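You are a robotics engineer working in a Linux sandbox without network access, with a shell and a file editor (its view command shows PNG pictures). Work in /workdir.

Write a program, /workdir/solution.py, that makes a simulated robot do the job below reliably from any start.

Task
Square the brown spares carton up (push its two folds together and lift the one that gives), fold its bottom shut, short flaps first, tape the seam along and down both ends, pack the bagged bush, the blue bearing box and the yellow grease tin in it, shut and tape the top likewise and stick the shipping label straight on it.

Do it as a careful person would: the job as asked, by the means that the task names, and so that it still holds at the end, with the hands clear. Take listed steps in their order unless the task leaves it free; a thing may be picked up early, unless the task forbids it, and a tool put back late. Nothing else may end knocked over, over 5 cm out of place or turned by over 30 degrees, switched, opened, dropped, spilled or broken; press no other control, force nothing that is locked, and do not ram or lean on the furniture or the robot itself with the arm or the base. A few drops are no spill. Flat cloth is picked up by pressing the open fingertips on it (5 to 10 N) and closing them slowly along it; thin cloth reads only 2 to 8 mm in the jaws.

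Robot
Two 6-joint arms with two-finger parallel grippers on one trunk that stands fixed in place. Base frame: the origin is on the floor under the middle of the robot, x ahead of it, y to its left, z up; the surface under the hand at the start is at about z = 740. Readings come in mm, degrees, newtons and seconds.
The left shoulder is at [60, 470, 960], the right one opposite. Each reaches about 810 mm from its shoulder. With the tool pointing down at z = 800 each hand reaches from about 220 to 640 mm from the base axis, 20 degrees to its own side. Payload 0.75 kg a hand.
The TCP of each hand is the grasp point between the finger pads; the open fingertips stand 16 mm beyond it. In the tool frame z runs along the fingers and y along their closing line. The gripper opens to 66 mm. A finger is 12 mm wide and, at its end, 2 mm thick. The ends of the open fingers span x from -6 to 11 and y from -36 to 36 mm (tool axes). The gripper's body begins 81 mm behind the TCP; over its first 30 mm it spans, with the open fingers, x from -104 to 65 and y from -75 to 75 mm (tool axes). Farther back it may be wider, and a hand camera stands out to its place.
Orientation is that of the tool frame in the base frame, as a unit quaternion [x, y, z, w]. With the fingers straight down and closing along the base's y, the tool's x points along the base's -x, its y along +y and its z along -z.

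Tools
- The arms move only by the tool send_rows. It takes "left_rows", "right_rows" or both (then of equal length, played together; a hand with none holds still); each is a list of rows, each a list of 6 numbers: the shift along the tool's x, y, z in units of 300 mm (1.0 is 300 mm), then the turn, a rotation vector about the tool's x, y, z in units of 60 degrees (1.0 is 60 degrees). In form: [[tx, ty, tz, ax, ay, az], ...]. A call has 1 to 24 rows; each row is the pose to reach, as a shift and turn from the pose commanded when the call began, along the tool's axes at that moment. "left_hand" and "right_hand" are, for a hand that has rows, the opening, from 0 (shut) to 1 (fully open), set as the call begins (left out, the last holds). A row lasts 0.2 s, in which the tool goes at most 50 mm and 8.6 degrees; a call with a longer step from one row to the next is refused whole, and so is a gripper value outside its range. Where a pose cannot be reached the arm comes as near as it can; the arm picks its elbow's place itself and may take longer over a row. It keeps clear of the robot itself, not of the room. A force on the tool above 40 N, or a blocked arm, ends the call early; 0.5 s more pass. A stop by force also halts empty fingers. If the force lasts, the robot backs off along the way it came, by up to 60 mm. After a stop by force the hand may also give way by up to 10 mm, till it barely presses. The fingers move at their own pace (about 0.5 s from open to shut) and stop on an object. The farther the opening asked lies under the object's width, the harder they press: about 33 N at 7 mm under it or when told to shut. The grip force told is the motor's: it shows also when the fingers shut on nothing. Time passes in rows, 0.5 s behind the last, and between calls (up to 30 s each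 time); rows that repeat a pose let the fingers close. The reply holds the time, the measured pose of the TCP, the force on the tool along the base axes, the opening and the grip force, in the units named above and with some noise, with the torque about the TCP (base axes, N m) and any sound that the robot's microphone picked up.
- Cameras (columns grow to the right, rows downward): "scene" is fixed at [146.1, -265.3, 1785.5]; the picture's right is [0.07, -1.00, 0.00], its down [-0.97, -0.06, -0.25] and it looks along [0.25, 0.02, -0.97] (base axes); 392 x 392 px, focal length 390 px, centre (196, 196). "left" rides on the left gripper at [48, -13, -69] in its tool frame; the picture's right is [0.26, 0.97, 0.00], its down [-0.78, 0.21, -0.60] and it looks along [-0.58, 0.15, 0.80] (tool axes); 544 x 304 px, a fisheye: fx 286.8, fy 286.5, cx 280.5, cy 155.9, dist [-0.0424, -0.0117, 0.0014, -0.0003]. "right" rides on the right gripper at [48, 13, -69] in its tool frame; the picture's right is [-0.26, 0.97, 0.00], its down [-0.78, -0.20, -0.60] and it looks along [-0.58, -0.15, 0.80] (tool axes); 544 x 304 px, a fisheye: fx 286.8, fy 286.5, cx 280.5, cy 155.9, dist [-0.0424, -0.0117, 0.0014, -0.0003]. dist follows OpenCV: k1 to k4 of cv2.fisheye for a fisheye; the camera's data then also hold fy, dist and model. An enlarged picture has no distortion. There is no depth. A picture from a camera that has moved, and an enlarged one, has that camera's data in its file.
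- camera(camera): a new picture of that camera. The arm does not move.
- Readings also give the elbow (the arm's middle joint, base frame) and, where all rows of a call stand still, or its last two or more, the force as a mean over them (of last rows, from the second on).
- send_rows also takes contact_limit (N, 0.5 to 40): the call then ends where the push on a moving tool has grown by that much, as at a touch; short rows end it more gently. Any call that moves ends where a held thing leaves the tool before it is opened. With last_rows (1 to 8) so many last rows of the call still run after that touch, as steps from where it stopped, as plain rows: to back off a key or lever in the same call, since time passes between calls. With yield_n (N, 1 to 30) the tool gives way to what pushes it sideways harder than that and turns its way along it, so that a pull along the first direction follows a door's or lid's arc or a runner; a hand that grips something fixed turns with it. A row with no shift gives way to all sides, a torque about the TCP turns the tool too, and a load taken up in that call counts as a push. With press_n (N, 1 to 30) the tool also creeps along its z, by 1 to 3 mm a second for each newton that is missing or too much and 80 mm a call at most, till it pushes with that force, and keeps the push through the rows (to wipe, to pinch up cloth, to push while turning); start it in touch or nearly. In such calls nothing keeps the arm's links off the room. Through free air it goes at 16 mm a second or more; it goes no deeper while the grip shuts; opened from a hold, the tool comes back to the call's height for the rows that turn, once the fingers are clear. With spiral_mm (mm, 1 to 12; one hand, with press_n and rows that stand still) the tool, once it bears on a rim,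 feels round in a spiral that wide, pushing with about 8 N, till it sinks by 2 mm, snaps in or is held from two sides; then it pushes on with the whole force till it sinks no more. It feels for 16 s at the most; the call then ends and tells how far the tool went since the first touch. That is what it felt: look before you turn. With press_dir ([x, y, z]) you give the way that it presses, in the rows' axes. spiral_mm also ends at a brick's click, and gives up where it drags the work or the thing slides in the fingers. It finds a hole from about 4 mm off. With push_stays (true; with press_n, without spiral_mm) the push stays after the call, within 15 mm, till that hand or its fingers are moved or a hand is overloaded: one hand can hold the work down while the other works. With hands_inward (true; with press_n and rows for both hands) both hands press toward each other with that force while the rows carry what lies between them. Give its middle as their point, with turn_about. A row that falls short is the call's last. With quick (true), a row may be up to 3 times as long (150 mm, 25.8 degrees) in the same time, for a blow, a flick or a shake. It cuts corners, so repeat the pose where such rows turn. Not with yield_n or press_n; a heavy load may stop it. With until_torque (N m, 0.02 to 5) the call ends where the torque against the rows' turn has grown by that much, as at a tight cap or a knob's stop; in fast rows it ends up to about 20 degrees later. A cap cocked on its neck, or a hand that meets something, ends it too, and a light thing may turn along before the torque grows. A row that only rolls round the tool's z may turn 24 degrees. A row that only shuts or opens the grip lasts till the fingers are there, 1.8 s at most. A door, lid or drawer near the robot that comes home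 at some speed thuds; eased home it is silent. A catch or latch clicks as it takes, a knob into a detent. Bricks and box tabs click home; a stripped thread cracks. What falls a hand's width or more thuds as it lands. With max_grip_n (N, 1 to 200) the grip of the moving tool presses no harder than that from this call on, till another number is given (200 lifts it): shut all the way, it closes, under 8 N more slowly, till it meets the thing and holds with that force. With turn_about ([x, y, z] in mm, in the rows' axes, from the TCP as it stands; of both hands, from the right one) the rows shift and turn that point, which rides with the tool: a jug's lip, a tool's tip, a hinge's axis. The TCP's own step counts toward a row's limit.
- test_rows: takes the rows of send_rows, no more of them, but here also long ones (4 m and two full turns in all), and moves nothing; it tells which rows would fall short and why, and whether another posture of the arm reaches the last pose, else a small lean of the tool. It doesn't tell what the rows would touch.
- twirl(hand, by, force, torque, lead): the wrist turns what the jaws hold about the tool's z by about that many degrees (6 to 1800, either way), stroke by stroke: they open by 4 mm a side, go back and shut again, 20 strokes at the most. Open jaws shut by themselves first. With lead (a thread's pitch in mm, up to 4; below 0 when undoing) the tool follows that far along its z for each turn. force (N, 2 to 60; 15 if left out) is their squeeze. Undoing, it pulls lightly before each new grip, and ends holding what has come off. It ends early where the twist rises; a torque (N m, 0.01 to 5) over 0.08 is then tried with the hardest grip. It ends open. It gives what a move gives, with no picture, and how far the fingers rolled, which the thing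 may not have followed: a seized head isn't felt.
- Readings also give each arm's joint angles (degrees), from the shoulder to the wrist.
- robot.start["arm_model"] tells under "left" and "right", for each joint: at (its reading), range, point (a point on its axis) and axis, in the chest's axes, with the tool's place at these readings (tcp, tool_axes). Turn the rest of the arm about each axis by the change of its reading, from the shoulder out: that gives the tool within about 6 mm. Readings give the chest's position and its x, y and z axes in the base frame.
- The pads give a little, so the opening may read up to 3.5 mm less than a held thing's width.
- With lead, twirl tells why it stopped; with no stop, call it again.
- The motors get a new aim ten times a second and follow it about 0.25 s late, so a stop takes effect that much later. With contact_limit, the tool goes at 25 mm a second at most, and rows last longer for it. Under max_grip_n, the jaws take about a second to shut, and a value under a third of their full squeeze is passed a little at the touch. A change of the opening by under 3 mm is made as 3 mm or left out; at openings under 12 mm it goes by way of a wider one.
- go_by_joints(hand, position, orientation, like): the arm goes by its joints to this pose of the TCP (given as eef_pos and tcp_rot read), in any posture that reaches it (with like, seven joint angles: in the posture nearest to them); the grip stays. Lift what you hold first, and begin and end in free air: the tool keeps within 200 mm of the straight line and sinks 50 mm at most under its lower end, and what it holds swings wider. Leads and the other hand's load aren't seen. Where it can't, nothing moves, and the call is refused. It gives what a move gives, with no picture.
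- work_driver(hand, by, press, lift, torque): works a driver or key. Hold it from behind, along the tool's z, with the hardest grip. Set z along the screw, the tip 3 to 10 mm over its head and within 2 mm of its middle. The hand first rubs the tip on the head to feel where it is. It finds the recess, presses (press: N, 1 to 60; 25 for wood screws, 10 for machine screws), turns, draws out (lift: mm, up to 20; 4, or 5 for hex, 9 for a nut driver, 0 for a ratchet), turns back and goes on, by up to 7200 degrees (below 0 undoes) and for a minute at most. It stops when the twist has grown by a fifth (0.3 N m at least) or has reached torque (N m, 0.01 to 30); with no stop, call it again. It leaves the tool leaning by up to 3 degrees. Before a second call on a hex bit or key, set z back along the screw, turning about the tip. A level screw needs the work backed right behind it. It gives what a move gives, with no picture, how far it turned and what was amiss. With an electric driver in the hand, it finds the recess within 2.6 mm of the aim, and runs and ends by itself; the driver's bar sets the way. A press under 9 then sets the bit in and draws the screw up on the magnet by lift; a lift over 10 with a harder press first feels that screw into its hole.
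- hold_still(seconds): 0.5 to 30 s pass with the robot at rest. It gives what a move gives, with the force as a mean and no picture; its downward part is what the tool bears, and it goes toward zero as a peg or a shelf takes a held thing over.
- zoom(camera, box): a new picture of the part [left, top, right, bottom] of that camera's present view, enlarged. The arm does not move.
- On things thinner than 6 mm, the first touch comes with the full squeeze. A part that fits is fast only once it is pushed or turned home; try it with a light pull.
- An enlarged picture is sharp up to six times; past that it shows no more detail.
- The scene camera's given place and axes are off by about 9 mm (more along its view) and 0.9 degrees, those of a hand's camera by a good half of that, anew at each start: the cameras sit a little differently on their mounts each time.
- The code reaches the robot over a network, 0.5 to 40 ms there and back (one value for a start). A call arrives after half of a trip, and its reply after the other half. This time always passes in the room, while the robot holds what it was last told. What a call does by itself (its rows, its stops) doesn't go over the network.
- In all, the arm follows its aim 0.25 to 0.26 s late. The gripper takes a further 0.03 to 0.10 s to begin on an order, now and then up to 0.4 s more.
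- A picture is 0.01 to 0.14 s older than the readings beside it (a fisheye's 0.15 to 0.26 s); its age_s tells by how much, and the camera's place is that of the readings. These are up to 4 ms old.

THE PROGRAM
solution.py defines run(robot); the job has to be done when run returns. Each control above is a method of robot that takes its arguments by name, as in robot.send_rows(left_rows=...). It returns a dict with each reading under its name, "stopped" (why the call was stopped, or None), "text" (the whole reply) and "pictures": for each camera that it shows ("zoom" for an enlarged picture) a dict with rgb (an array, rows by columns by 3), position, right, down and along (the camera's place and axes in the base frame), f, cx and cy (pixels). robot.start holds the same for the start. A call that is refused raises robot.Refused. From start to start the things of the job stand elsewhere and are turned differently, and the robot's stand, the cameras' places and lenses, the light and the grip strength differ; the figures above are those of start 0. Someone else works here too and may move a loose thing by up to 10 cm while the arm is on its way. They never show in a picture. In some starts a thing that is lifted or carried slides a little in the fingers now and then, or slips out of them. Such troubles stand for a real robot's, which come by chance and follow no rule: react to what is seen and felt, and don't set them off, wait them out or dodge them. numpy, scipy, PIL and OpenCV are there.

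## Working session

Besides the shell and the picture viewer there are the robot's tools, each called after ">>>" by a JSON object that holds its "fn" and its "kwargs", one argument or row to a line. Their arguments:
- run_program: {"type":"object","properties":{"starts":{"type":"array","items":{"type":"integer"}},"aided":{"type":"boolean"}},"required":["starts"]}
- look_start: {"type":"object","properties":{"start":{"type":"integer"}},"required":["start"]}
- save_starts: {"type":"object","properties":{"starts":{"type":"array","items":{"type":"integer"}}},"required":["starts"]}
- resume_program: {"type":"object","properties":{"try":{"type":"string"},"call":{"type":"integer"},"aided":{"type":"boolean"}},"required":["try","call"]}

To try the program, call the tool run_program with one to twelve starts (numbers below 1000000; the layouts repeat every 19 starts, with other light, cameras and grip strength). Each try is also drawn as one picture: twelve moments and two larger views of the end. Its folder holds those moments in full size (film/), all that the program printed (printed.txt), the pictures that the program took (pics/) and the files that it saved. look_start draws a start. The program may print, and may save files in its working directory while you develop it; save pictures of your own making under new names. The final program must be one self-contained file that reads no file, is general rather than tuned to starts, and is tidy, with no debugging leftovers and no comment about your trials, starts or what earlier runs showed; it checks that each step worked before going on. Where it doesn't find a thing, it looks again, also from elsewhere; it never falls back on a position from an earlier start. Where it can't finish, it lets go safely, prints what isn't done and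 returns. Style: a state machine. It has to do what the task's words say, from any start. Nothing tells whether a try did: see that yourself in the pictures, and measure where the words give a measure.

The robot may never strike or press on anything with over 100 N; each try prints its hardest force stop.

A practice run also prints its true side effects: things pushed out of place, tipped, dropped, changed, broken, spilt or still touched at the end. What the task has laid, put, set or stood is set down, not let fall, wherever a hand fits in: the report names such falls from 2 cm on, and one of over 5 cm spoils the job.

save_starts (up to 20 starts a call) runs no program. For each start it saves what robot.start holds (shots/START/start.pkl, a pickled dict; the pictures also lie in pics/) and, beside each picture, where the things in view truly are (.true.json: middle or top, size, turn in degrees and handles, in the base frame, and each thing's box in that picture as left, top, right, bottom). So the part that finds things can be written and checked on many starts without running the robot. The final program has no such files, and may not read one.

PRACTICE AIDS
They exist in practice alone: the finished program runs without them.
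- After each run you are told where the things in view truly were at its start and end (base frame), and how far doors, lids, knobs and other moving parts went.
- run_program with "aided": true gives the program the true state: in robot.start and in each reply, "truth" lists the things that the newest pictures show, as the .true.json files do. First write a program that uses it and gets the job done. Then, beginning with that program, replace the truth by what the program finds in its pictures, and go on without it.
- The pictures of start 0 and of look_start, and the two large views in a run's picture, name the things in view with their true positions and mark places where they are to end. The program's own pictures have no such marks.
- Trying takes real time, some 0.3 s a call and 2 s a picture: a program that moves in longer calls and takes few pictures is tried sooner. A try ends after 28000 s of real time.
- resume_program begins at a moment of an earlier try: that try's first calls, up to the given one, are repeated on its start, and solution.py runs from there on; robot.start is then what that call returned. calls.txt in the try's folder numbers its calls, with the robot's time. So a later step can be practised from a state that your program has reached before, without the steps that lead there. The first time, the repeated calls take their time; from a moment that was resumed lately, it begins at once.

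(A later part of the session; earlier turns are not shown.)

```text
take_gun: stopped in row 24 (right hand): the held thing left the tool; the commanded pose is now the measured one
take_gun: stopped in row 9 (right hand): the held thing left the tool; the commanded pose is now the measured one
place_gun: the right arm finds no clear way to do it
place_gun: the right arm finds no clear way to do it
place_gun: the right arm finds no clear way to do it
place_gun: the right arm finds no clear way to do it
place_gun: the right arm finds no clear way to do it
ready_gun: the right arm finds no clear way to do it
place_gun: the right arm finds no clear way to do it
ready_gun: the right arm finds no clear way to do it
place_gun: the right arm finds no clear way to do it
ready_gun: the right arm finds no clear way to do it
place_gun: the right arm finds no clear way to do it
ready_gun: the right arm finds no clear way to do it
place_gun: the right arm finds no clear way to do it
ready_gun: the right arm finds no clear way to do it
Not done: shut and tape its top; stick the label on

start 219: the program ran to its end; ended at 1200 s after 721 calls; force stops 3, the hardest at 42 N; side effects: none; picture: runs/106_start219/film.png
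truly, at the start (base frame, mm): brown spares carton middle [470.0, -245.0, 742.0], turned -90.0 degrees; bagged bush middle [431.0, 41.0, 760.0], turned -36.0 degrees; brown spares carton inside top [425.0, -245.0, 828.0], turned -90.0 degrees; blue bearing box middle [551.0, 107.0, 751.0], turned -136.0 degrees; yellow grease tin middle [454.0, 125.0, 755.0], turned -27.0 degrees; shipping label middle [600.0, -20.0, 815.0], turned -90.0 degrees; brown spares carton front bottom flap middle [376.0, -245.0, 742.0], turned to 0.0 degrees (shut 90.0, open 0.0); brown spares carton left bottom flap middle [380.0, -210.0, 749.0], turned to 0.0 degrees (shut 90.0, open 0.0); brown spares carton back bottom flap middle [376.0, -415.0, 752.0], turned to 0.0 degrees (shut 90.0, open 0.0); brown spares carton left wall middle [470.0, -210.0, 749.0], turned to 2.0 degrees (shut 90.0, open 0.0); brown spares carton back wall middle [470.0, -415.0, 752.0], turned to 178.0 degrees (shut 90.0, open 0.0); brown spares carton left top flap middle [560.0, -210.0, 749.0], turned to 0.0 degrees (shut 90.0, open 0.0); brown spares carton front top flap middle [564.0, -245.0, 742.0], turned to 0.0 degrees (shut 90.0, open 0.0); brown spares carton back top flap middle [564.0, -415.0, 752.0], turned to 0.0 degrees (shut 90.0, open 0.0); label feeder middle [626.0, -20.0, 777.0], turned -90.0 degrees
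truly, at the end (base frame, mm): brown spares carton middle [475.0, -128.0, 792.0], turned -58.0 degrees; bagged bush middle [372.0, -180.0, 765.0], turned 35.0 degrees; brown spares carton inside top [401.0, -174.0, 748.0], turned -58.0 degrees; blue bearing box middle [429.0, -165.0, 756.0], turned -103.0 degrees; yellow grease tin middle [397.0, -219.0, 762.0], turned 178.0 degrees; shipping label middle [600.0, -20.0, 815.0], turned -90.0 degrees; cross divider middle [535.0, 518.0, 768.0], turned 0.0 degrees; divider stand middle [483.0, 590.0, 753.0], turned -90.0 degrees
truly, parts that move: brown spares carton front bottom flap turns from 90 (shut) to 0 (open) degrees: 0 at the start, 0 to 90.3 on the way, 90 at the end; brown spares carton left bottom flap turns from 90 (shut) to 0 (open) degrees: 0 at the start, 0 to 172 on the way, 89.7 at the end; brown spares carton back bottom flap turns from 90 (shut) to 0 (open) degrees: 0 at the start, 0 to 90.3 on the way, 90 at the end; brown spares carton left wall turns from 90 (shut) to 0 (open) degrees: 2 at the start, 2 to 135 on the way, 87.8 at the end; brown spares carton back wall turns from 90 (shut) to 0 (open) degrees: 178 at the start, 45 to 178 on the way, 92.2 at the end; brown spares carton left top flap turns from 90 (shut) to 0 (open) degrees: 0 at the start, 0 to 172 on the way, 92.8 at the end; brown spares carton front top flap turns from 90 (shut) to 0 (open) degrees: 0 at the start, -0.2 to 1.3 on the way, 0.7 at the end; brown spares carton back top flap turns from 90 (shut) to 0 (open) degrees: 0 at the start, -13.5 to 2 on the way, 0.7 at the end
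return_gun: stopped in row 1 (right hand): the held thing left the tool; the commanded pose is now the measured one
place_gun: stopped in row 10 (right hand): the force on the tool passed its limit at 42 N (the readings are from after the stop); the commanded pose is now the measured one
place_gun: stopped in row 10 (right hand): the force on the tool passed its limit at 40 N (the readings are from after the stop); the commanded pose is now the measured one
place_gun: stopped in row 2 (right hand): the force on the tool passed its limit at 40 N (the readings are from after the stop); the commanded pose is now the measured one
place_gun: the right arm finds no clear way to do it
place_gun: the right arm finds no clear way to do it
ready_gun: the right arm finds no clear way to do it
place_gun: the right arm finds no clear way to do it
place_gun: the right arm finds no clear way to do it
place_gun: the right arm finds no clear way to do it
place_gun: the right arm finds no clear way to do it
place_gun: the right arm finds no clear way to do it
ready_gun: the right arm finds no clear way to do it
place_gun: the right arm finds no clear way to do it
ready_gun: the right arm finds no clear way to do it
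place_gun: the right arm finds no clear way to do it
ready_gun: the right arm finds no clear way to do it
place_gun: the right arm finds no clear way to do it
ready_gun: the right arm finds no clear way to do it
Not done: shut and tape its top; stick the label on

start 220: the program ran to its end; ended at 1018 s after 625 calls; force stops 0; side effects: none; picture: runs/106_start220/film.png
truly, at the start (base frame, mm): brown spares carton middle [453.0, -194.0, 742.0], turned -89.0 degrees; bagged bush middle [462.0, 65.0, 760.0], turned 175.0 degrees; brown spares carton inside top [408.0, -195.0, 828.0], turned -89.0 degrees; blue bearing box middle [306.0, 42.0, 751.0], turned -150.0 degrees; yellow grease tin middle [328.0, 161.0, 755.0], turned -43.0 degrees; shipping label middle [588.0, 9.0, 815.0], turned -71.0 degrees; brown spares carton left bottom flap middle [362.0, -161.0, 749.0], turned to 0.0 degrees (shut 90.0, open 0.0); brown spares carton front bottom flap middle [359.0, -196.0, 742.0], turned to 0.0 degrees (shut 90.0, open 0.0); brown spares carton left wall middle [452.0, -159.0, 749.0], turned to 2.0 degrees (shut 90.0, open 0.0); brown spares carton back bottom flap middle [362.0, -366.0, 752.0], turned to 0.0 degrees (shut 90.0, open 0.0); brown spares carton back wall middle [456.0, -364.0, 752.0], turned to 178.0 degrees (shut 90.0, open 0.0); brown spares carton left top flap middle [542.0, -157.0, 749.0], turned to 0.0 degrees (shut 90.0, open 0.0); brown spares carton front top flap middle [547.0, -192.0, 742.0], turned to 0.0 degrees (shut 90.0, open 0.0); brown spares carton back top flap middle [550.0, -362.0, 752.0], turned to 0.0 degrees (shut 90.0, open 0.0); label feeder middle [612.0, 17.0, 777.0], turned -71.0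 degrees
truly, at the end (base frame, mm): brown spares carton middle [465.0, -145.0, 792.0], turned -62.0 degrees; shipping label middle [433.0, -176.0, 845.0], turned -153.0 degrees
truly, parts that move: brown spares carton left bottom flap turns from 90 (shut) to 0 (open) degrees: 0 at the start, 0 to 172 on the way, 89.7 at the end; brown spares carton front bottom flap turns from 90 (shut) to 0 (open) degrees: 0 at the start, 0 to 90.3 on the way, 90 at the end; brown spares carton left wall turns from 90 (shut) to 0 (open) degrees: 2 at the start, 2 to 135.1 on the way, 88.2 at the end; brown spares carton back bottom flap turns from 90 (shut) to 0 (open) degrees: 0 at the start, -0.1 to 90.3 on the way, 90 at the end; brown spares carton back wall turns from 90 (shut) to 0 (open) degrees: 178 at the start, 45 to 178 on the way, 91.8 at the end; brown spares carton left top flap turns from 90 (shut) to 0 (open) degrees: 0 at the start, 0 to 172 on the way, 90.1 at the end; brown spares carton front top flap turns from 90 (shut) to 0 (open) degrees: 0 at the start, -0.5 to 90.3 on the way, 90.3 at the end; brown spares carton back top flap turns from 90 (shut) to 0 (open) degrees: 0 at the start, 0 to 90.3 on the way, 89.6 at the end
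Done.

start 221: the program ran to its end; ended at 238 s after 164 calls; force stops 1, the hardest at 40 N; side effects: none; picture: runs/106_start221/film.png
truly, at the start (base frame, mm): brown spares carton middle [278.0, -240.0, 742.0], turned -89.0 degrees; bagged bush middle [275.0, 37.0, 760.0], turned -65.0 degrees; brown spares carton inside top [233.0, -241.0, 828.0], turned -89.0 degrees; blue bearing box middle [240.0, 118.0, 751.0], turned -20.0 degrees; yellow grease tin middle [332.0, 224.0, 755.0], turned 155.0 degrees; shipping label middle [378.0, 24.0, 815.0], turned -74.0 degrees; label feeder middle [403.0, 31.0, 777.0], turned -74.0 degrees; brown spares carton back top flap middle [376.0, -407.0, 752.0], turned to 0.0 degrees (shut 90.0, open 0.0); carton leaflet middle [620.0, -392.0, 873.0], turned -91.0 degrees; brown spares carton front top flap middle [372.0, -237.0, 742.0], turned to 0.0 degrees (shut 90.0, open 0.0); brown spares carton back wall middle [282.0, -409.0, 752.0], turned to 178.0 degrees (shut 90.0, open 0.0); brown spares carton left top flap middle [367.0, -202.0, 749.0], turned to 0.0 degrees (shut 90.0, open 0.0); brown spares carton left wall middle [277.0, -205.0, 749.0], turned to 2.0 degrees (shut 90.0, open 0.0); brown spares carton back bottom flap middle [188.0, -412.0, 752.0], turned to 0.0 degrees (shut 90.0, open 0.0); brown spares carton left bottom flap middle [187.0, -207.0, 749.0], turned to 0.0 degrees (shut 90.0, open 0.0); brown spares carton front bottom flap middle [184.0, -242.0, 742.0], turned to 0.0 degrees (shut 90.0, open 0.0)
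truly, at the end (base frame, mm): brown spares carton middle [318.0, -302.0, 742.0], turned -87.0 degrees; bagged bush middle [275.0, 37.0, 760.0], turned -65.0 degrees; blue bearing box middle [240.0, 118.0, 751.0], turned -20.0 degrees; yellow grease tin middle [332.0, 224.0, 755.0], turned 155.0 degrees; shipping label middle [378.0, 24.0, 815.0], turned -74.0 degrees; green tote tag middle [220.0, 605.0, 783.0], turned -90.0 degrees; cross divider middle [385.0, 568.0, 768.0], turned 0.0 degrees; cross divider middle [385.0, 616.0, 768.0], turned 0.0 degrees; brown spares carton right bottom flap middle [237.0, -458.0, 822.0], turned to -0.0 degrees (shut 90.0, open 0.0); divider stand middle [333.0, 640.0, 753.0], turned -90.0 degrees; cross divider middle [385.0, 664.0, 768.0], turned 0.0 degrees; red tape gun middle [396.0, -669.0, 769.0], turned 10.0 degrees; brown spares carton right wall middle [327.0, -453.0, 823.0], turned to 69.4 degrees (shut 90.0, open 0.0); brown spares carton back bottom flap middle [228.0, -366.0, 905.0], turned to 0.0 degrees (shut 90.0, open 0.0); brown spares carton back wall middle [321.0, -361.0, 905.0], turned to 110.6 degrees (shut 90.0, open 0.0); brown spares carton right top flap middle [416.0, -448.0, 822.0], turned to -0.1 degrees (shut 90.0, open 0.0)
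truly, parts that move: brown spares carton back top flap turns from 90 (shut) to 0 (open) degrees: 0 at the start, 0 to 0 on the way, 0 at the end; brown spares carton front top flap turns from 90 (shut) to 0 (open) degrees: 0 at the start, 0 to 0.3 on the way, 0.3 at the end; brown spares carton back wall turns from 90 (shut) to 0 (open) degrees: 178 at the start, 45 to 178 on the way, 110.6 at the end; brown spares carton left top flap turns from 90 (shut) to 0 (open) degrees: 0 at the start, 0 to 0 on the way, 0 at the end; brown spares carton left wall turns from 90 (shut) to 0 (open) degrees: 2 at the start, 2 to 135.1 on the way, 69.4 at the end; brown spares carton back bottom flap turns from 90 (shut) to 0 (open) degrees: 0 at the start, 0 to 0 on the way, 0 at the end; brown spares carton left bottom flap turns from 90 (shut) to 0 (open) degrees: 0 at the start, 0 to 1 on the way, 0.8 at the end; brown spares carton front bottom flap turns from 90 (shut) to 0 (open) degrees: 0 at the start, 0 to 0.3 on the way, 0.3 at the end
square: stopped in row 3 (left hand): the force on the tool passed its limit at 40 N (the readings are from after the stop); the commanded pose is now the measured one
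square: the carton springs back from square
square: the left arm finds no clear way to do it
square: the left arm finds no clear way to do it
square: the left arm finds no clear way to do it
Not done: square the carton; shut and tape its bottom; pack the bagged bush; pack the blue bearing box; pack the yellow grease tin; shut and tape its top; stick the label on

start 222: the program ran to its end; ended at 931 s after 566 calls; force stops 0; side effects: none; picture: runs/106_start222/film.png
truly, at the start (base frame, mm): brown spares carton middle [370.0, -145.0, 742.0], turned -90.0 degrees; bagged bush middle [369.0, 117.0, 760.0], turned 138.0 degrees; brown spares carton inside top [325.0, -145.0, 828.0], turned -90.0 degrees; blue bearing box middle [284.0, 238.0, 751.0], turned -159.0 degrees; yellow grease tin middle [261.0, 49.0, 755.0], turned -103.0 degrees; shipping label middle [500.0, 80.0, 815.0], turned -90.0 degrees; brown spares carton back wall middle [370.0, -315.0, 752.0], turned to 178.0 degrees (shut 90.0, open 0.0); brown spares carton back bottom flap middle [276.0, -315.0, 752.0], turned to 0.0 degrees (shut 90.0, open 0.0); brown spares carton left wall middle [370.0, -110.0, 749.0], turned to 2.0 degrees (shut 90.0, open 0.0); brown spares carton front bottom flap middle [276.0, -145.0, 742.0], turned to 0.0 degrees (shut 90.0, open 0.0); label feeder middle [526.0, 80.0, 777.0], turned -90.0 degrees; brown spares carton back top flap middle [464.0, -315.0, 752.0], turned to 0.0 degrees (shut 90.0, open 0.0); brown spares carton left bottom flap middle [280.0, -110.0, 749.0], turned to 0.0 degrees (shut 90.0, open 0.0); brown spares carton front top flap middle [464.0, -145.0, 742.0], turned to 0.0 degrees (shut 90.0, open 0.0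); brown spares carton left top flap middle [460.0, -110.0, 749.0], turned to 0.0 degrees (shut 90.0, open 0.0)
truly, at the end (base frame, mm): brown spares carton middle [437.0, -146.0, 792.0], turned -65.0 degrees; shipping label middle [322.0, -201.0, 845.0], turned -154.0 degrees; red tape gun middle [418.0, -561.0, 769.0], turned 10.0 degrees
truly, parts that move: brown spares carton back wall turns from 90 (shut) to 0 (open) degrees: 178 at the start, 45 to 178 on the way, 92.3 at the end; brown spares carton back bottom flap turns from 90 (shut) to 0 (open) degrees: 0 at the start, 0 to 90.3 on the way, 90 at the end; brown spares carton left wall turns from 90 (shut) to 0 (open) degrees: 2 at the start, 2 to 135 on the way, 87.7 at the end; brown spares carton front bottom flap turns from 90 (shut) to 0 (open) degrees: 0 at the start, 0 to 90.3 on the way, 90 at the end; brown spares carton back top flap turns from 90 (shut) to 0 (open) degrees: 0 at the start, 0 to 90.3 on the way, 89.8 at the end; brown spares carton left bottom flap turns from 90 (shut) to 0 (open) degrees: 0 at the start, 0 to 172 on the way, 89.7 at the end; brown spares carton front top flap turns from 90 (shut) to 0 (open) degrees: 0 at the start, 0 to 90.3 on the way, 90.3 at the end; brown spares carton left top flap turns from 90 (shut) to 0 (open) degrees: 0 at the start, 0 to 172 on the way, 90.1 at the end
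Done.

start 223: the program ran to its end; ended at 1033 s after 636 calls; force stops 0; side effects: none; picture: runs/106_start223/film.png
truly, at the start (base frame, mm): brown spares carton middle [402.0, -238.0, 742.0], turned -99.0 degrees; bagged bush middle [594.0, -177.0, 760.0], turned 57.0 degrees; brown spares carton inside top [358.0, -231.0, 828.0], turned -99.0 degrees; blue bearing box middle [340.0, -7.0, 751.0], turned 168.0 degrees; yellow grease tin middle [467.0, 214.0, 755.0], turned 127.0 degrees; shipping label middle [540.0, 14.0, 815.0], turned -103.0 degrees; brown spares carton back wall middle [376.0, -406.0, 752.0], turned to 178.0 degrees (shut 90.0, open 0.0); brown spares carton back bottom flap middle [283.0, -392.0, 752.0], turned to 0.0 degrees (shut 90.0, open 0.0); brown spares carton front bottom flap middle [309.0, -224.0, 742.0], turned to 0.0 degrees (shut 90.0, open 0.0); brown spares carton left bottom flap middle [318.0, -190.0, 749.0], turned to 0.0 degrees (shut 90.0, open 0.0); brown spares carton left wall middle [407.0, -203.0, 749.0], turned to 2.0 degrees (shut 90.0, open 0.0); label feeder middle [565.0, 9.0, 777.0], turned -103.0 degrees; brown spares carton back top flap middle [469.0, -420.0, 752.0], turned to 0.0 degrees (shut 90.0, open 0.0); brown spares carton front top flap middle [495.0, -252.0, 742.0], turned to 0.0 degrees (shut 90.0, open 0.0); brown spares carton left top flap middle [496.0, -217.0, 749.0], turned to 0.0 degrees (shut 90.0, open 0.0); red tape gun middle [464.0, -631.0, 769.0], turned 19.0 degrees
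truly, at the end (base frame, mm): brown spares carton middle [461.0, -141.0, 792.0], turned -62.0 degrees; shipping label middle [349.0, -206.0, 845.0], turned -151.0 degrees; red tape gun middle [464.0, -628.0, 769.0], turned 18.0 degrees
truly, parts that move: brown spares carton back wall turns from 90 (shut) to 0 (open) degrees: 178 at the start, 45 to 178 on the way, 92 at the end; brown spares carton back bottom flap turns from 90 (shut) to 0 (open) degrees: 0 at the start, 0 to 90.3 on the way, 90 at the end; brown spares carton front bottom flap turns from 90 (shut) to 0 (open) degrees: 0 at the start, 0 to 90.3 on the way, 90 at the end; brown spares carton left bottom flap turns from 90 (shut) to 0 (open) degrees: 0 at the start, 0 to 171.1 on the way, 89.7 at the end; brown spares carton left wall turns from 90 (shut) to 0 (open) degrees: 2 at the start, 2 to 135 on the way, 88 at the end; brown spares carton back top flap turns from 90 (shut) to 0 (open) degrees: 0 at the start, 0 to 90.3 on the way, 89.8 at the end; brown spares carton front top flap turns from 90 (shut) to 0 (open) degrees: 0 at the start, 0 to 90.3 on the way, 90.3 at the end; brown spares carton left top flap turns from 90 (shut) to 0 (open) degrees: 0 at the start, 0 to 168.2 on the way, 90 at the end
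pack: the jaws missed the blue bearing box
Done.
```

```bash
cd /workdir; ls runs/106_start218 runs/106_start218/pics | head -30; ls runs/106_start218/pics | wc -l; ls runs/106_start218/pics | tail -12; ls runs/106_start219/pics | tail -30; head -5 runs/106_start218/calls.txt
```

```text
runs/106_start218:
calls.txt
film
film.png
pics
printed.txt
solution.py

runs/106_start218/pics:
000_left.json
000_left.png
000_right.json
000_right.png
000_scene.json
000_scene.png
005_scene.json
005_scene.png
006_left.json
006_left.png
007_right.json
007_right.png
008_scene.json
008_scene.png
009_zoom.json
009_zoom.png
010_scene.json
010_scene.png
011_zoom.json
011_zoom.png
012_zoom.json
258
657_zoom.json
657_zoom.png
658_zoom.json
658_zoom.png
662_right.json
662_right.png
665_zoom.json
665_zoom.png
668_right.json
668_right.png
670_zoom.json
670_zoom.png
743_zoom.json
743_zoom.png
744_zoom.json
744_zoom.png
747_right.json
747_right.png
749_right.json
749_right.png
753_zoom.json
753_zoom.png
756_right.json
756_right.png
758_right.json
758_right.png
760_zoom.json
760_zoom.png
761_zoom.json
761_zoom.png
764_right.json
764_right.png
766_right.json
766_right.png
770_zoom.json
770_zoom.png
773_right.json
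773_right.png
776_right.json
776_right.png
778_zoom.json
778_zoom.png
1 4.0 s send_rows
2 5.9 s go_by_joints
3 7.8 s go_by_joints
4 7.8 s camera
5 7.8 s camera
```

View /workdir/runs/106_start218/film.png

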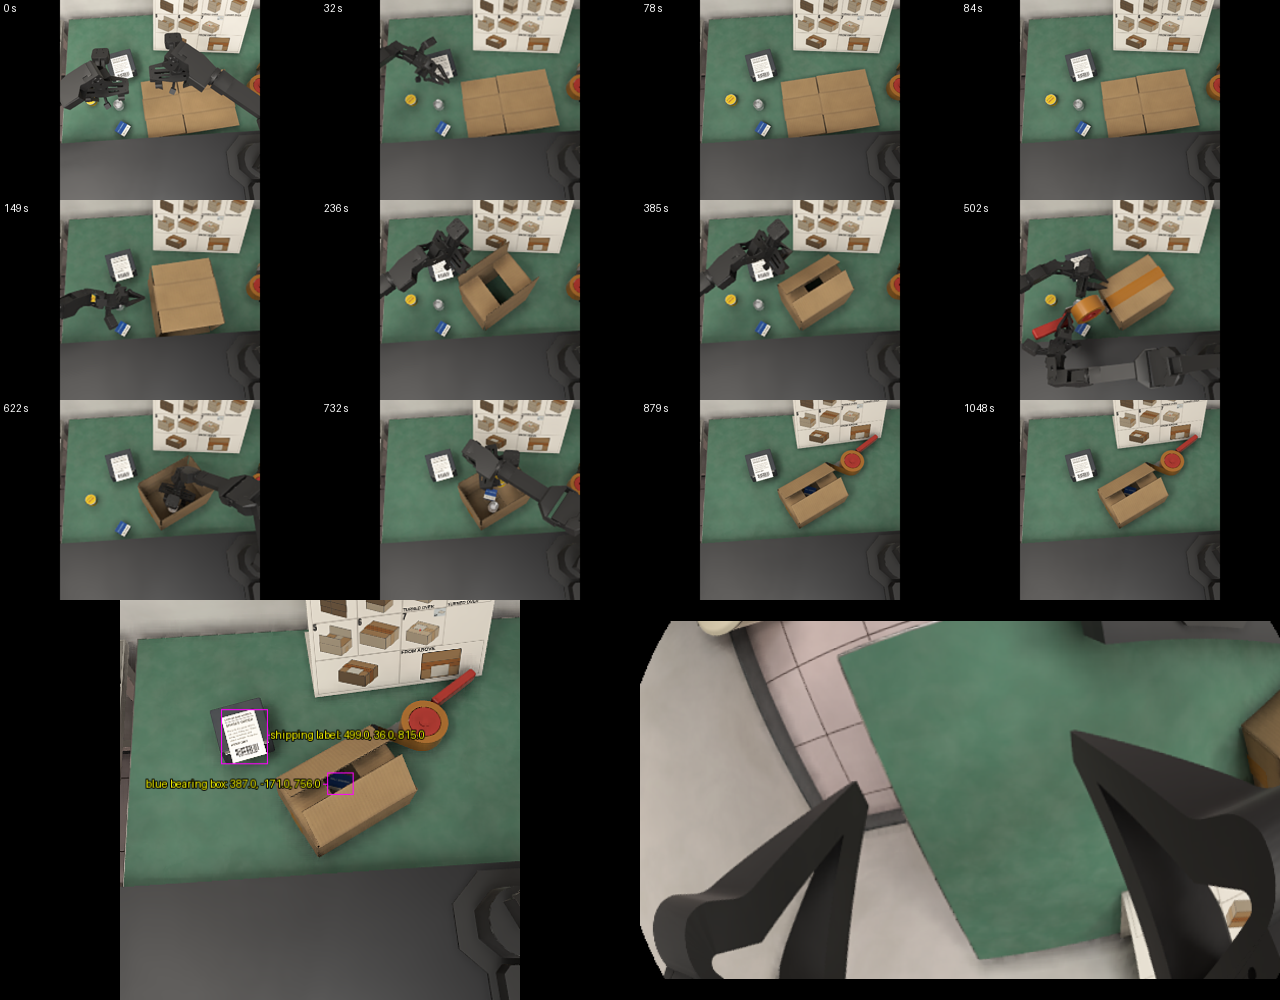

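View /workdir/runs/106_start219/film.png

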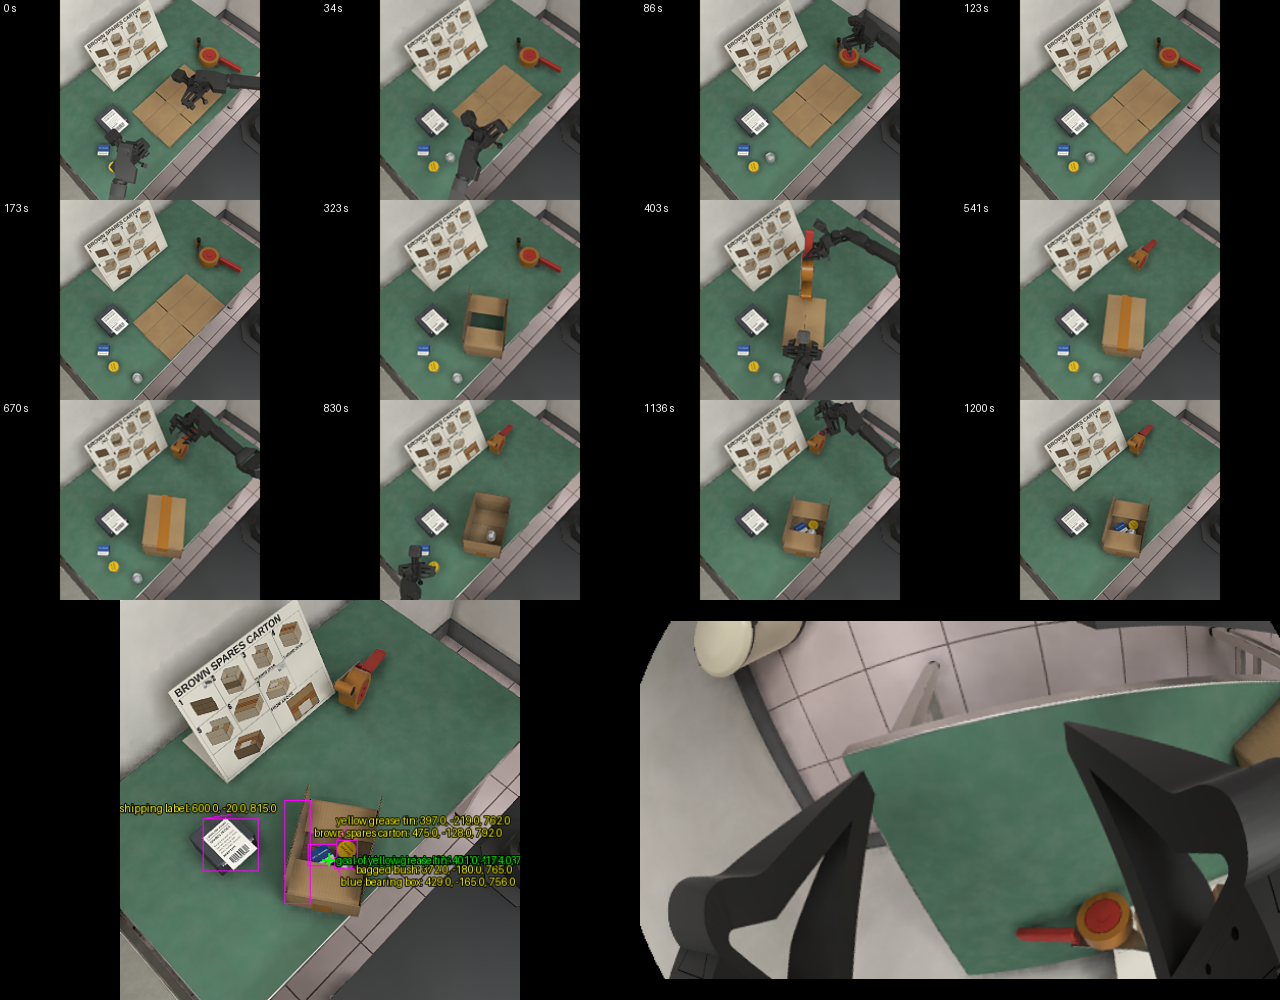

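```bash
cd /workdir; sed -n 1,70p dev/p8_tool.py; echo ......; sed -n 104,262p dev/p8_tool.py
```

```text
# ---------------------------------------------------------------- the tape gun

ROLLER, ROLLER_RADIUS, NOSE, GUN_WEIGHT = V(104, -60, 0), 12.0, V(118, -42, -27), 5.0
GUN = V([0, 0, 0, 56], [90, -48, 0, 30], [-110, -27, 0, 18], [-172, -27, 0, 18])  # the gun as balls
HANDLE = (19.5, 24.5)  # what the jaws read on its handle
HANDLE_END, HANGING = V(-140, -27, 0), 262.0  # where it is taken to hang in the jaws, and how far it hangs down from there
WALL = END + ROLLER_RADIUS  # from the carton's middle to the roller on an end wall
TAIL = 57.0  # how far the tape runs down each end
# The steeper the gun points at a wall, the less it pries the jaws open. Under 59 degrees, its blade meets the last wall first.
FIRST_LEAN, LAST_LEANS = -50.0, (71, 67, 63, 59)
STRIPS = (2.0, 7.0, -3.0, 2.0, 10.0)  # how far beyond the seam the roller is led for the first strip, and for those that mend it
GUN_REACH = 572.0  # with the wrist farther out, the shoulder cannot lift the gun


def gun_blocks(gun):
    return [block(gun @ shift(x, y), *size) for x, y, size in
            ((0, 0, (108, 58)), (80, -42, (76, 62, 54)), (-120, -27, (140, 24, 30)))]


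def gun_grip(tilt, flip, depth):
    return shift(-72, -27, -depth) @ turn(y=-tilt) @ DOWN @ turn(z=flip)


GRIP = gun_grip(35, 180, 11)  # the hand's pose on the gun while it tapes


def gun_at(y, z, lean):
    """The gun on its roller in a stance's frame, ready to roll to the left."""
    return shift(0, y, z) @ turn(x=-lean) @ facing((0, 0, 0), -X, -Y) @ shift(*-ROLLER)


def gun_push(gun, grip, force=NO_PUSH):
    """What the hand exerts to bear the gun and to press its roller with this force."""
    hand = (gun @ grip)[:3, 3]
    torque = np.cross(apply(gun, ROLLER) - hand, force) + np.cross(apply(gun, V(-12, -10, 0)) - hand, GUN_WEIGHT * Z)
    return np.r_[force + GUN_WEIGHT * Z, torque / 1000]


def stroke_way(stance, top, lean, grip=GRIP):
    """The hand's way along the seam and back in outline, where the gun leans so on the last wall."""
    points = [(-WALL - 55, 45, 0), (-WALL - 30, -TAIL, FIRST_LEAN), (-WALL, -TAIL, FIRST_LEAN), (-WALL, 5, FIRST_LEAN), (-WALL, 14, -30),
              (-124, 19, 0), (-115, 15, 10), (10, 12, 18), (121, 12, 22), (WALL + 6, 8, lean), (WALL + 6, -TAIL, lean),
              (WALL, -TAIL, 22), (WALL + 24, -TAIL, 45), (WALL + 30, 50, 30), (0, 70, 15), (-WALL - 55, 45, 0)]
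    return [stance @ gun_at(y, top + z, tilt) @ grip for y, z, tilt in points]


def spare_reach(arm, way):
    """How much farther out the wrist could bear the gun than it has to on this way."""
    return GUN_REACH - max(norm((apply(T, -WRIST * Z) - SHOULDER['right'] - arm.base)[:2]) for T in way)


def gun_approach(gun, grip=GRIP):
    return [shift(z=130) @ gun @ grip, shift(z=30) @ gun @ grip @ shift(z=-30), gun @ grip]


def gun_tilting(gun):
    """The hand's way as it tilts the lying gun up, bearing on its nose; lifted flat, the gun would swivel in the jaws."""
    return [shift(z=-sink) @ gun @ shift(*NOSE) @ turn(y=pitch) @ shift(*-NOSE) @ GRIP for pitch, sink in ((17, 3), (34, 6), (50, 8))]


def gun_transit(gun, end, x, y, z, steeper):
    """The hand's way from above the tilted gun to the pose end; it swings round over x and y while the gun hangs nose down."""
    lifted = shift(z=36) @ gun_tilting(gun)[-1]
    swing = (bearing(end[:3, 1]) - bearing(lifted[:3, 1])) % 360
    turns = [turn(z=swing * t) @ shift(*-lifted[:3, 3]) @ lifted @ turn(y=-steeper) for t in np.linspace(0, 1, 5)]
    return [lifted] + [shift(x, y, z) @ T for T in turns] + [end]


......
    return sorted(places, key=lambda T: norm(T[:2, 3] - gun[:2, 3]))


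def close_on_handle(rig, way):
    """From above the gun, close the right hand on its handle; no deeper than the table lets the fingertips go."""
    rig.move({'right': way[1]}, grip={'right': 45})
    rig.settle(['right'])
    rig.move({'right': shift(z=4) @ way[2]}, step=10, push={'right': -2 * Z})
    if rig.force('right')[2] < 11:
        rig.move({'right': way[2]})
    if rig.force('right')[2] > 18:
        rig.move({'right': shift(z=3) @ rig.aim('right')})
    show(rig, 'at', ['right'])  # DEV
    rig.grip({'right': 0}, 6)
    expect(HANDLE[0] < rig.width('right') < HANDLE[1], "the jaws missed the tape gun's handle")


def grasp_gun(rig, gun, grip=GRIP):
    close_on_handle(rig, gun_approach(gun, grip))
    rig.arm['right'].load = carried(inv(grip), GUN)


def lower(rig, hand, pose, heights, **options):
    """Lower the hand toward the pose, step by step, until its load rests on something; returns the height that is left."""
    for z in heights:
        rig.move({hand: shift(z=z) @ pose}, step=6, **options)
        lag = rig.pose(hand)[2, 3] - rig.aim(hand)[2, 3]
        if lag > 6 and rig.force(hand)[2] > 6:
            break
    return z + lag


def release_gun(rig, gun, grip=GRIP):
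    """From above its place, lay the gun down and let go."""
    way = gun_approach(gun, grip)
    rig.move({'right': shift(z=60) @ way[2]}, step=25, swing=5, push={'right': gun_push(gun, grip)})
    height = lower(rig, 'right', way[2], (42, 28, 14, 0))
    show(rig, 'down', ['right'])  # DEV
    rig.move({'right': shift(z=height) @ way[2]}, push={'right': NO_PUSH})
    rig.arm['right'].load = NO_LOAD
    rig.move({'right': [rig.aim('right')] * 3 + [shift(z=height) @ T for T in way[1::-1]]}, step=20, grip={'right': 45})


def shift_gun(rig, gun, goal, blocks):
    """Lift the flat gun a little, with a hand that stands more upright, and lay it down at the goal; it turns early or late."""
    def places(late):
        spot, facing_as = (goal, gun) if late else (gun, goal)
        return [shift(z=35) @ T for T in (gun, level(*apply(spot, GUN_MIDDLE), heading(facing_as)) @ shift(*-GUN_MIDDLE), goal)]

    def make(tilt, flip, late):
        grip = gun_grip(tilt, flip, 6)
        return gun_approach(gun, grip) + [T @ grip for T in places(late)] + gun_approach(goal, grip)[::-1]

    crowded = [np.mean([max(0, 20 - gap(carried(T, GUN), [TRUNK, *blocks])) for T in dense(places(late))]) for late in (0, 1)]
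    (tilt, flip, late), q = choose(rig.arm['right'], make, itertools.product((20, 10, 0), (180, 0), (0, 1)), blocks, 45,
                                   lambda tilt, flip, late: 10 * crowded[late] + 10 * (flip == 0))
    grip = gun_grip(tilt, flip, 6)
    travel(rig, 'right', q, blocks + gun_blocks(gun))
    grasp_gun(rig, gun, grip)
    for T, step in zip(places(late), (8, 25, 25)):
        rig.move({'right': T @ grip}, step=step, swing=5, push={'right': gun_push(T, grip)})
    release_gun(rig, goal, grip)


def tip_gun(rig, gun, table, blocks):
    """Take the gun that stands on its edge by the handle and tip it over: onto its plate, unless there is no room on that side."""
    x, y, z = apply(gun, HANDLE_END)

    def make(side, tilt, flip):
        hand = turn(z=heading(gun)) @ turn(y=-tilt) @ DOWN @ turn(z=flip)
        tipped = shift(x, y, z + 28) @ turn(*45 * np.cross(Z, side * gun[:3, 2])) @ hand
        return gun_approach(shift(x, y, z + 6), hand) + gun_approach(tipped, np.eye(4))[::-1]

    def dislike(side, tilt, _):
        fallen = carried(shift(*70 * side * gun[:3, 2]) @ gun, GUN)
        return 40 * (side > 0) + 3 * max(0, abs(tilt - 5) - 25) + 5 * max(0, -min(gap(fallen, blocks), inside(table, fallen[0]) - 30))

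    option, q = choose(rig.arm['right'], make, itertools.product((-1, 1), range(-45, 46, 15), (180, 0)), blocks, 55, dislike)
    way = make(*option)
    travel(rig, 'right', q, blocks + gun_blocks(gun))
    rig.move({'right': way[1:3]}, step=15, grip={'right': 60})
    rig.grip({'right': 0}, 5)
    rig.move({'right': way[3]}, swing=4)
    swung(rig)  # DEV
    rig.move({'right': way[3:4] * 3 + way[4:]}, step=15, grip={'right': 55})


def swing_gun(rig, gun, goal, blocks):
    """Lift the gun that lies on its back by its handle's end till it hangs, and lay it down the other way; it swivels in the jaws."""
    def hand(gun, ahead, height, tilt, flip):
        return level(*apply(gun, HANDLE_END)[:2], TABLE + height, heading(gun)) @ shift(ahead) @ turn(y=-tilt) @ DOWN @ turn(z=flip)

    def make(tilt, flip, back):
        taking = gun_approach(hand(gun, 0, 21, tilt, flip), np.eye(4))
        lifting = [hand(gun, *point, flip) for point in ((40, 110, tilt), (130, 250, 20), (150, 330, 25), (150, 330, 0))]
        laying = [hand(goal, HANGING * (1 - cos(a)) + back, HANGING * sin(a) + 42 * cos(a), min(a, 30), flip + 180) for a in range(90, -1, -15)]
        turning = [hand(goal, ahead + back, 330, lean, flip + 180) for ahead, lean in ((150, 0), (HANGING, 30))]
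        return taking + lifting + turning + laying + gun_approach(laying[-1], np.eye(4))[1::-1]

    options = itertools.product((25, 0, -20, -35), (180, 0), (0, 50, -50, -100))
    option, q = choose(rig.arm['right'], make, options, blocks, 45, lambda tilt, _, back: abs(back) + 40 * (tilt < -20))
    way = make(*option)
    travel(rig, 'right', q, blocks + gun_blocks(gun))
    close_on_handle(rig, way)
    rig.move({'right': way[3:9]}, step=20, swing=5, push={'right': GUN_WEIGHT * Z})
    rig.move({'right': way[9:-2]}, step=12, push={'right': NO_PUSH})
    swung(rig)  # DEV
    rig.move({'right': [rig.aim('right')] * 3 + way[-2:]}, step=20, grip={'right': 45})


def drag_gun(rig, gun, goal, table, blocks):
    """Drag the gun by its handle out of a corner, in which the hand has no room to lift it or to tip it."""
    def dislike(way, *_):
        spots = [shift(*by * V(cos(way), sin(way), 0)) @ gun for by in (30, 60, 90)]
        rooms = [min(gap(carried(T, GUN), [TRUNK, *blocks]), inside(table, carried(T, GUN)).min(), 70) for T in spots]
        return norm((spots[-1] - goal)[:2, 3]) / 3 - sum(rooms) + 20 * max(0, -min(rooms)) + 40 * abs(sin(way - heading(gun)))

    def make(way, along, roll, tilt, flip):
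        x, y, z = apply(gun, V(along, -27, 0))
        hand = level(x, y, max(z - 4, TABLE + 23), heading(gun)) @ turn(x=roll) @ turn(y=-tilt) @ DOWN @ turn(z=flip)
        return gun_approach(hand, np.eye(4)) + gun_approach(shift(90 * cos(way), 90 * sin(way)) @ hand, np.eye(4))[::-1]

    ways = sorted(heading(gun) + np.arange(0, 360, 45), key=dislike)[:2]
    options = itertools.product(ways, (-80, -125, -170), (0, 22, -22), (0, 30, -25), (180, 0))
    option, q = choose(rig.arm['right'], make, options, blocks, 42, lambda way, along, roll, *_: dislike(way) + abs(roll) - along / 4)
    way = make(*option)
    travel(rig, 'right', q, blocks + gun_blocks(gun))
    rig.move({'right': way[1]}, grip={'right': 42})
    rig.settle(['right'])
    rig.move({'right': way[2]}, step=10)
    rig.grip({'right': 0}, 5)
    rig.move({'right': shift(z=4) @ way[3]}, step=8)
    swung(rig)  # DEV
    rig.move({'right': [rig.aim('right')] * 3 + way[4:]}, step=20, grip={'right': 42})


def corner_hold(stance, top, lift=0.0):
    """The left hand on the far flap's corner, out of the gun's way."""
    head = V(sin(40), cos(40), 0)
    return stance @ tips_at(V(58, 85, top + 3 + lift), -head * sin(58) - Z * cos(58), V(head[1], -head[0], 0))


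class Stroke:
    """The gun's roller, led over a carton by its y, its height over the top and the gun's lean."""

    def __init__(self, rig, stance, top, grip, beside):
        self.rig, self.stance, self.top, self.grip, self.beside = rig, stance, top, grip, beside
        self.width = rig.width('right')

    def go(self, points, force=(0, 0), step=4):
        """The more the gun leans, the more it hangs back toward the robot."""
        guns = [self.stance @ shift(self.beside + abs(lean) / 25) @ gun_at(y, self.top + z, lean) for y, z, lean in points]
        push = gun_push(guns[-1], self.grip, self.stance[:3, :3] @ V(0, *force))
        self.rig.move({'right': [gun @ self.grip for gun in guns]}, step=step, swing=5, push={'right': push})
        say('#', self.rig.robot.n, V(*points[-1]), V(*force), 'roller', self.roller(), 'w', self.rig.width('right'), 'felt %.1f' % self.felt(np.sign(points[-1][0])), 'L', apply(inv(self.stance), self.rig.pose('left')[:3, 3]).round())  # DEV

    def roller(self):
        return apply(inv(self.stance) @ self.rig.pose('right') @ inv(self.grip), ROLLER) - self.top * Z
```

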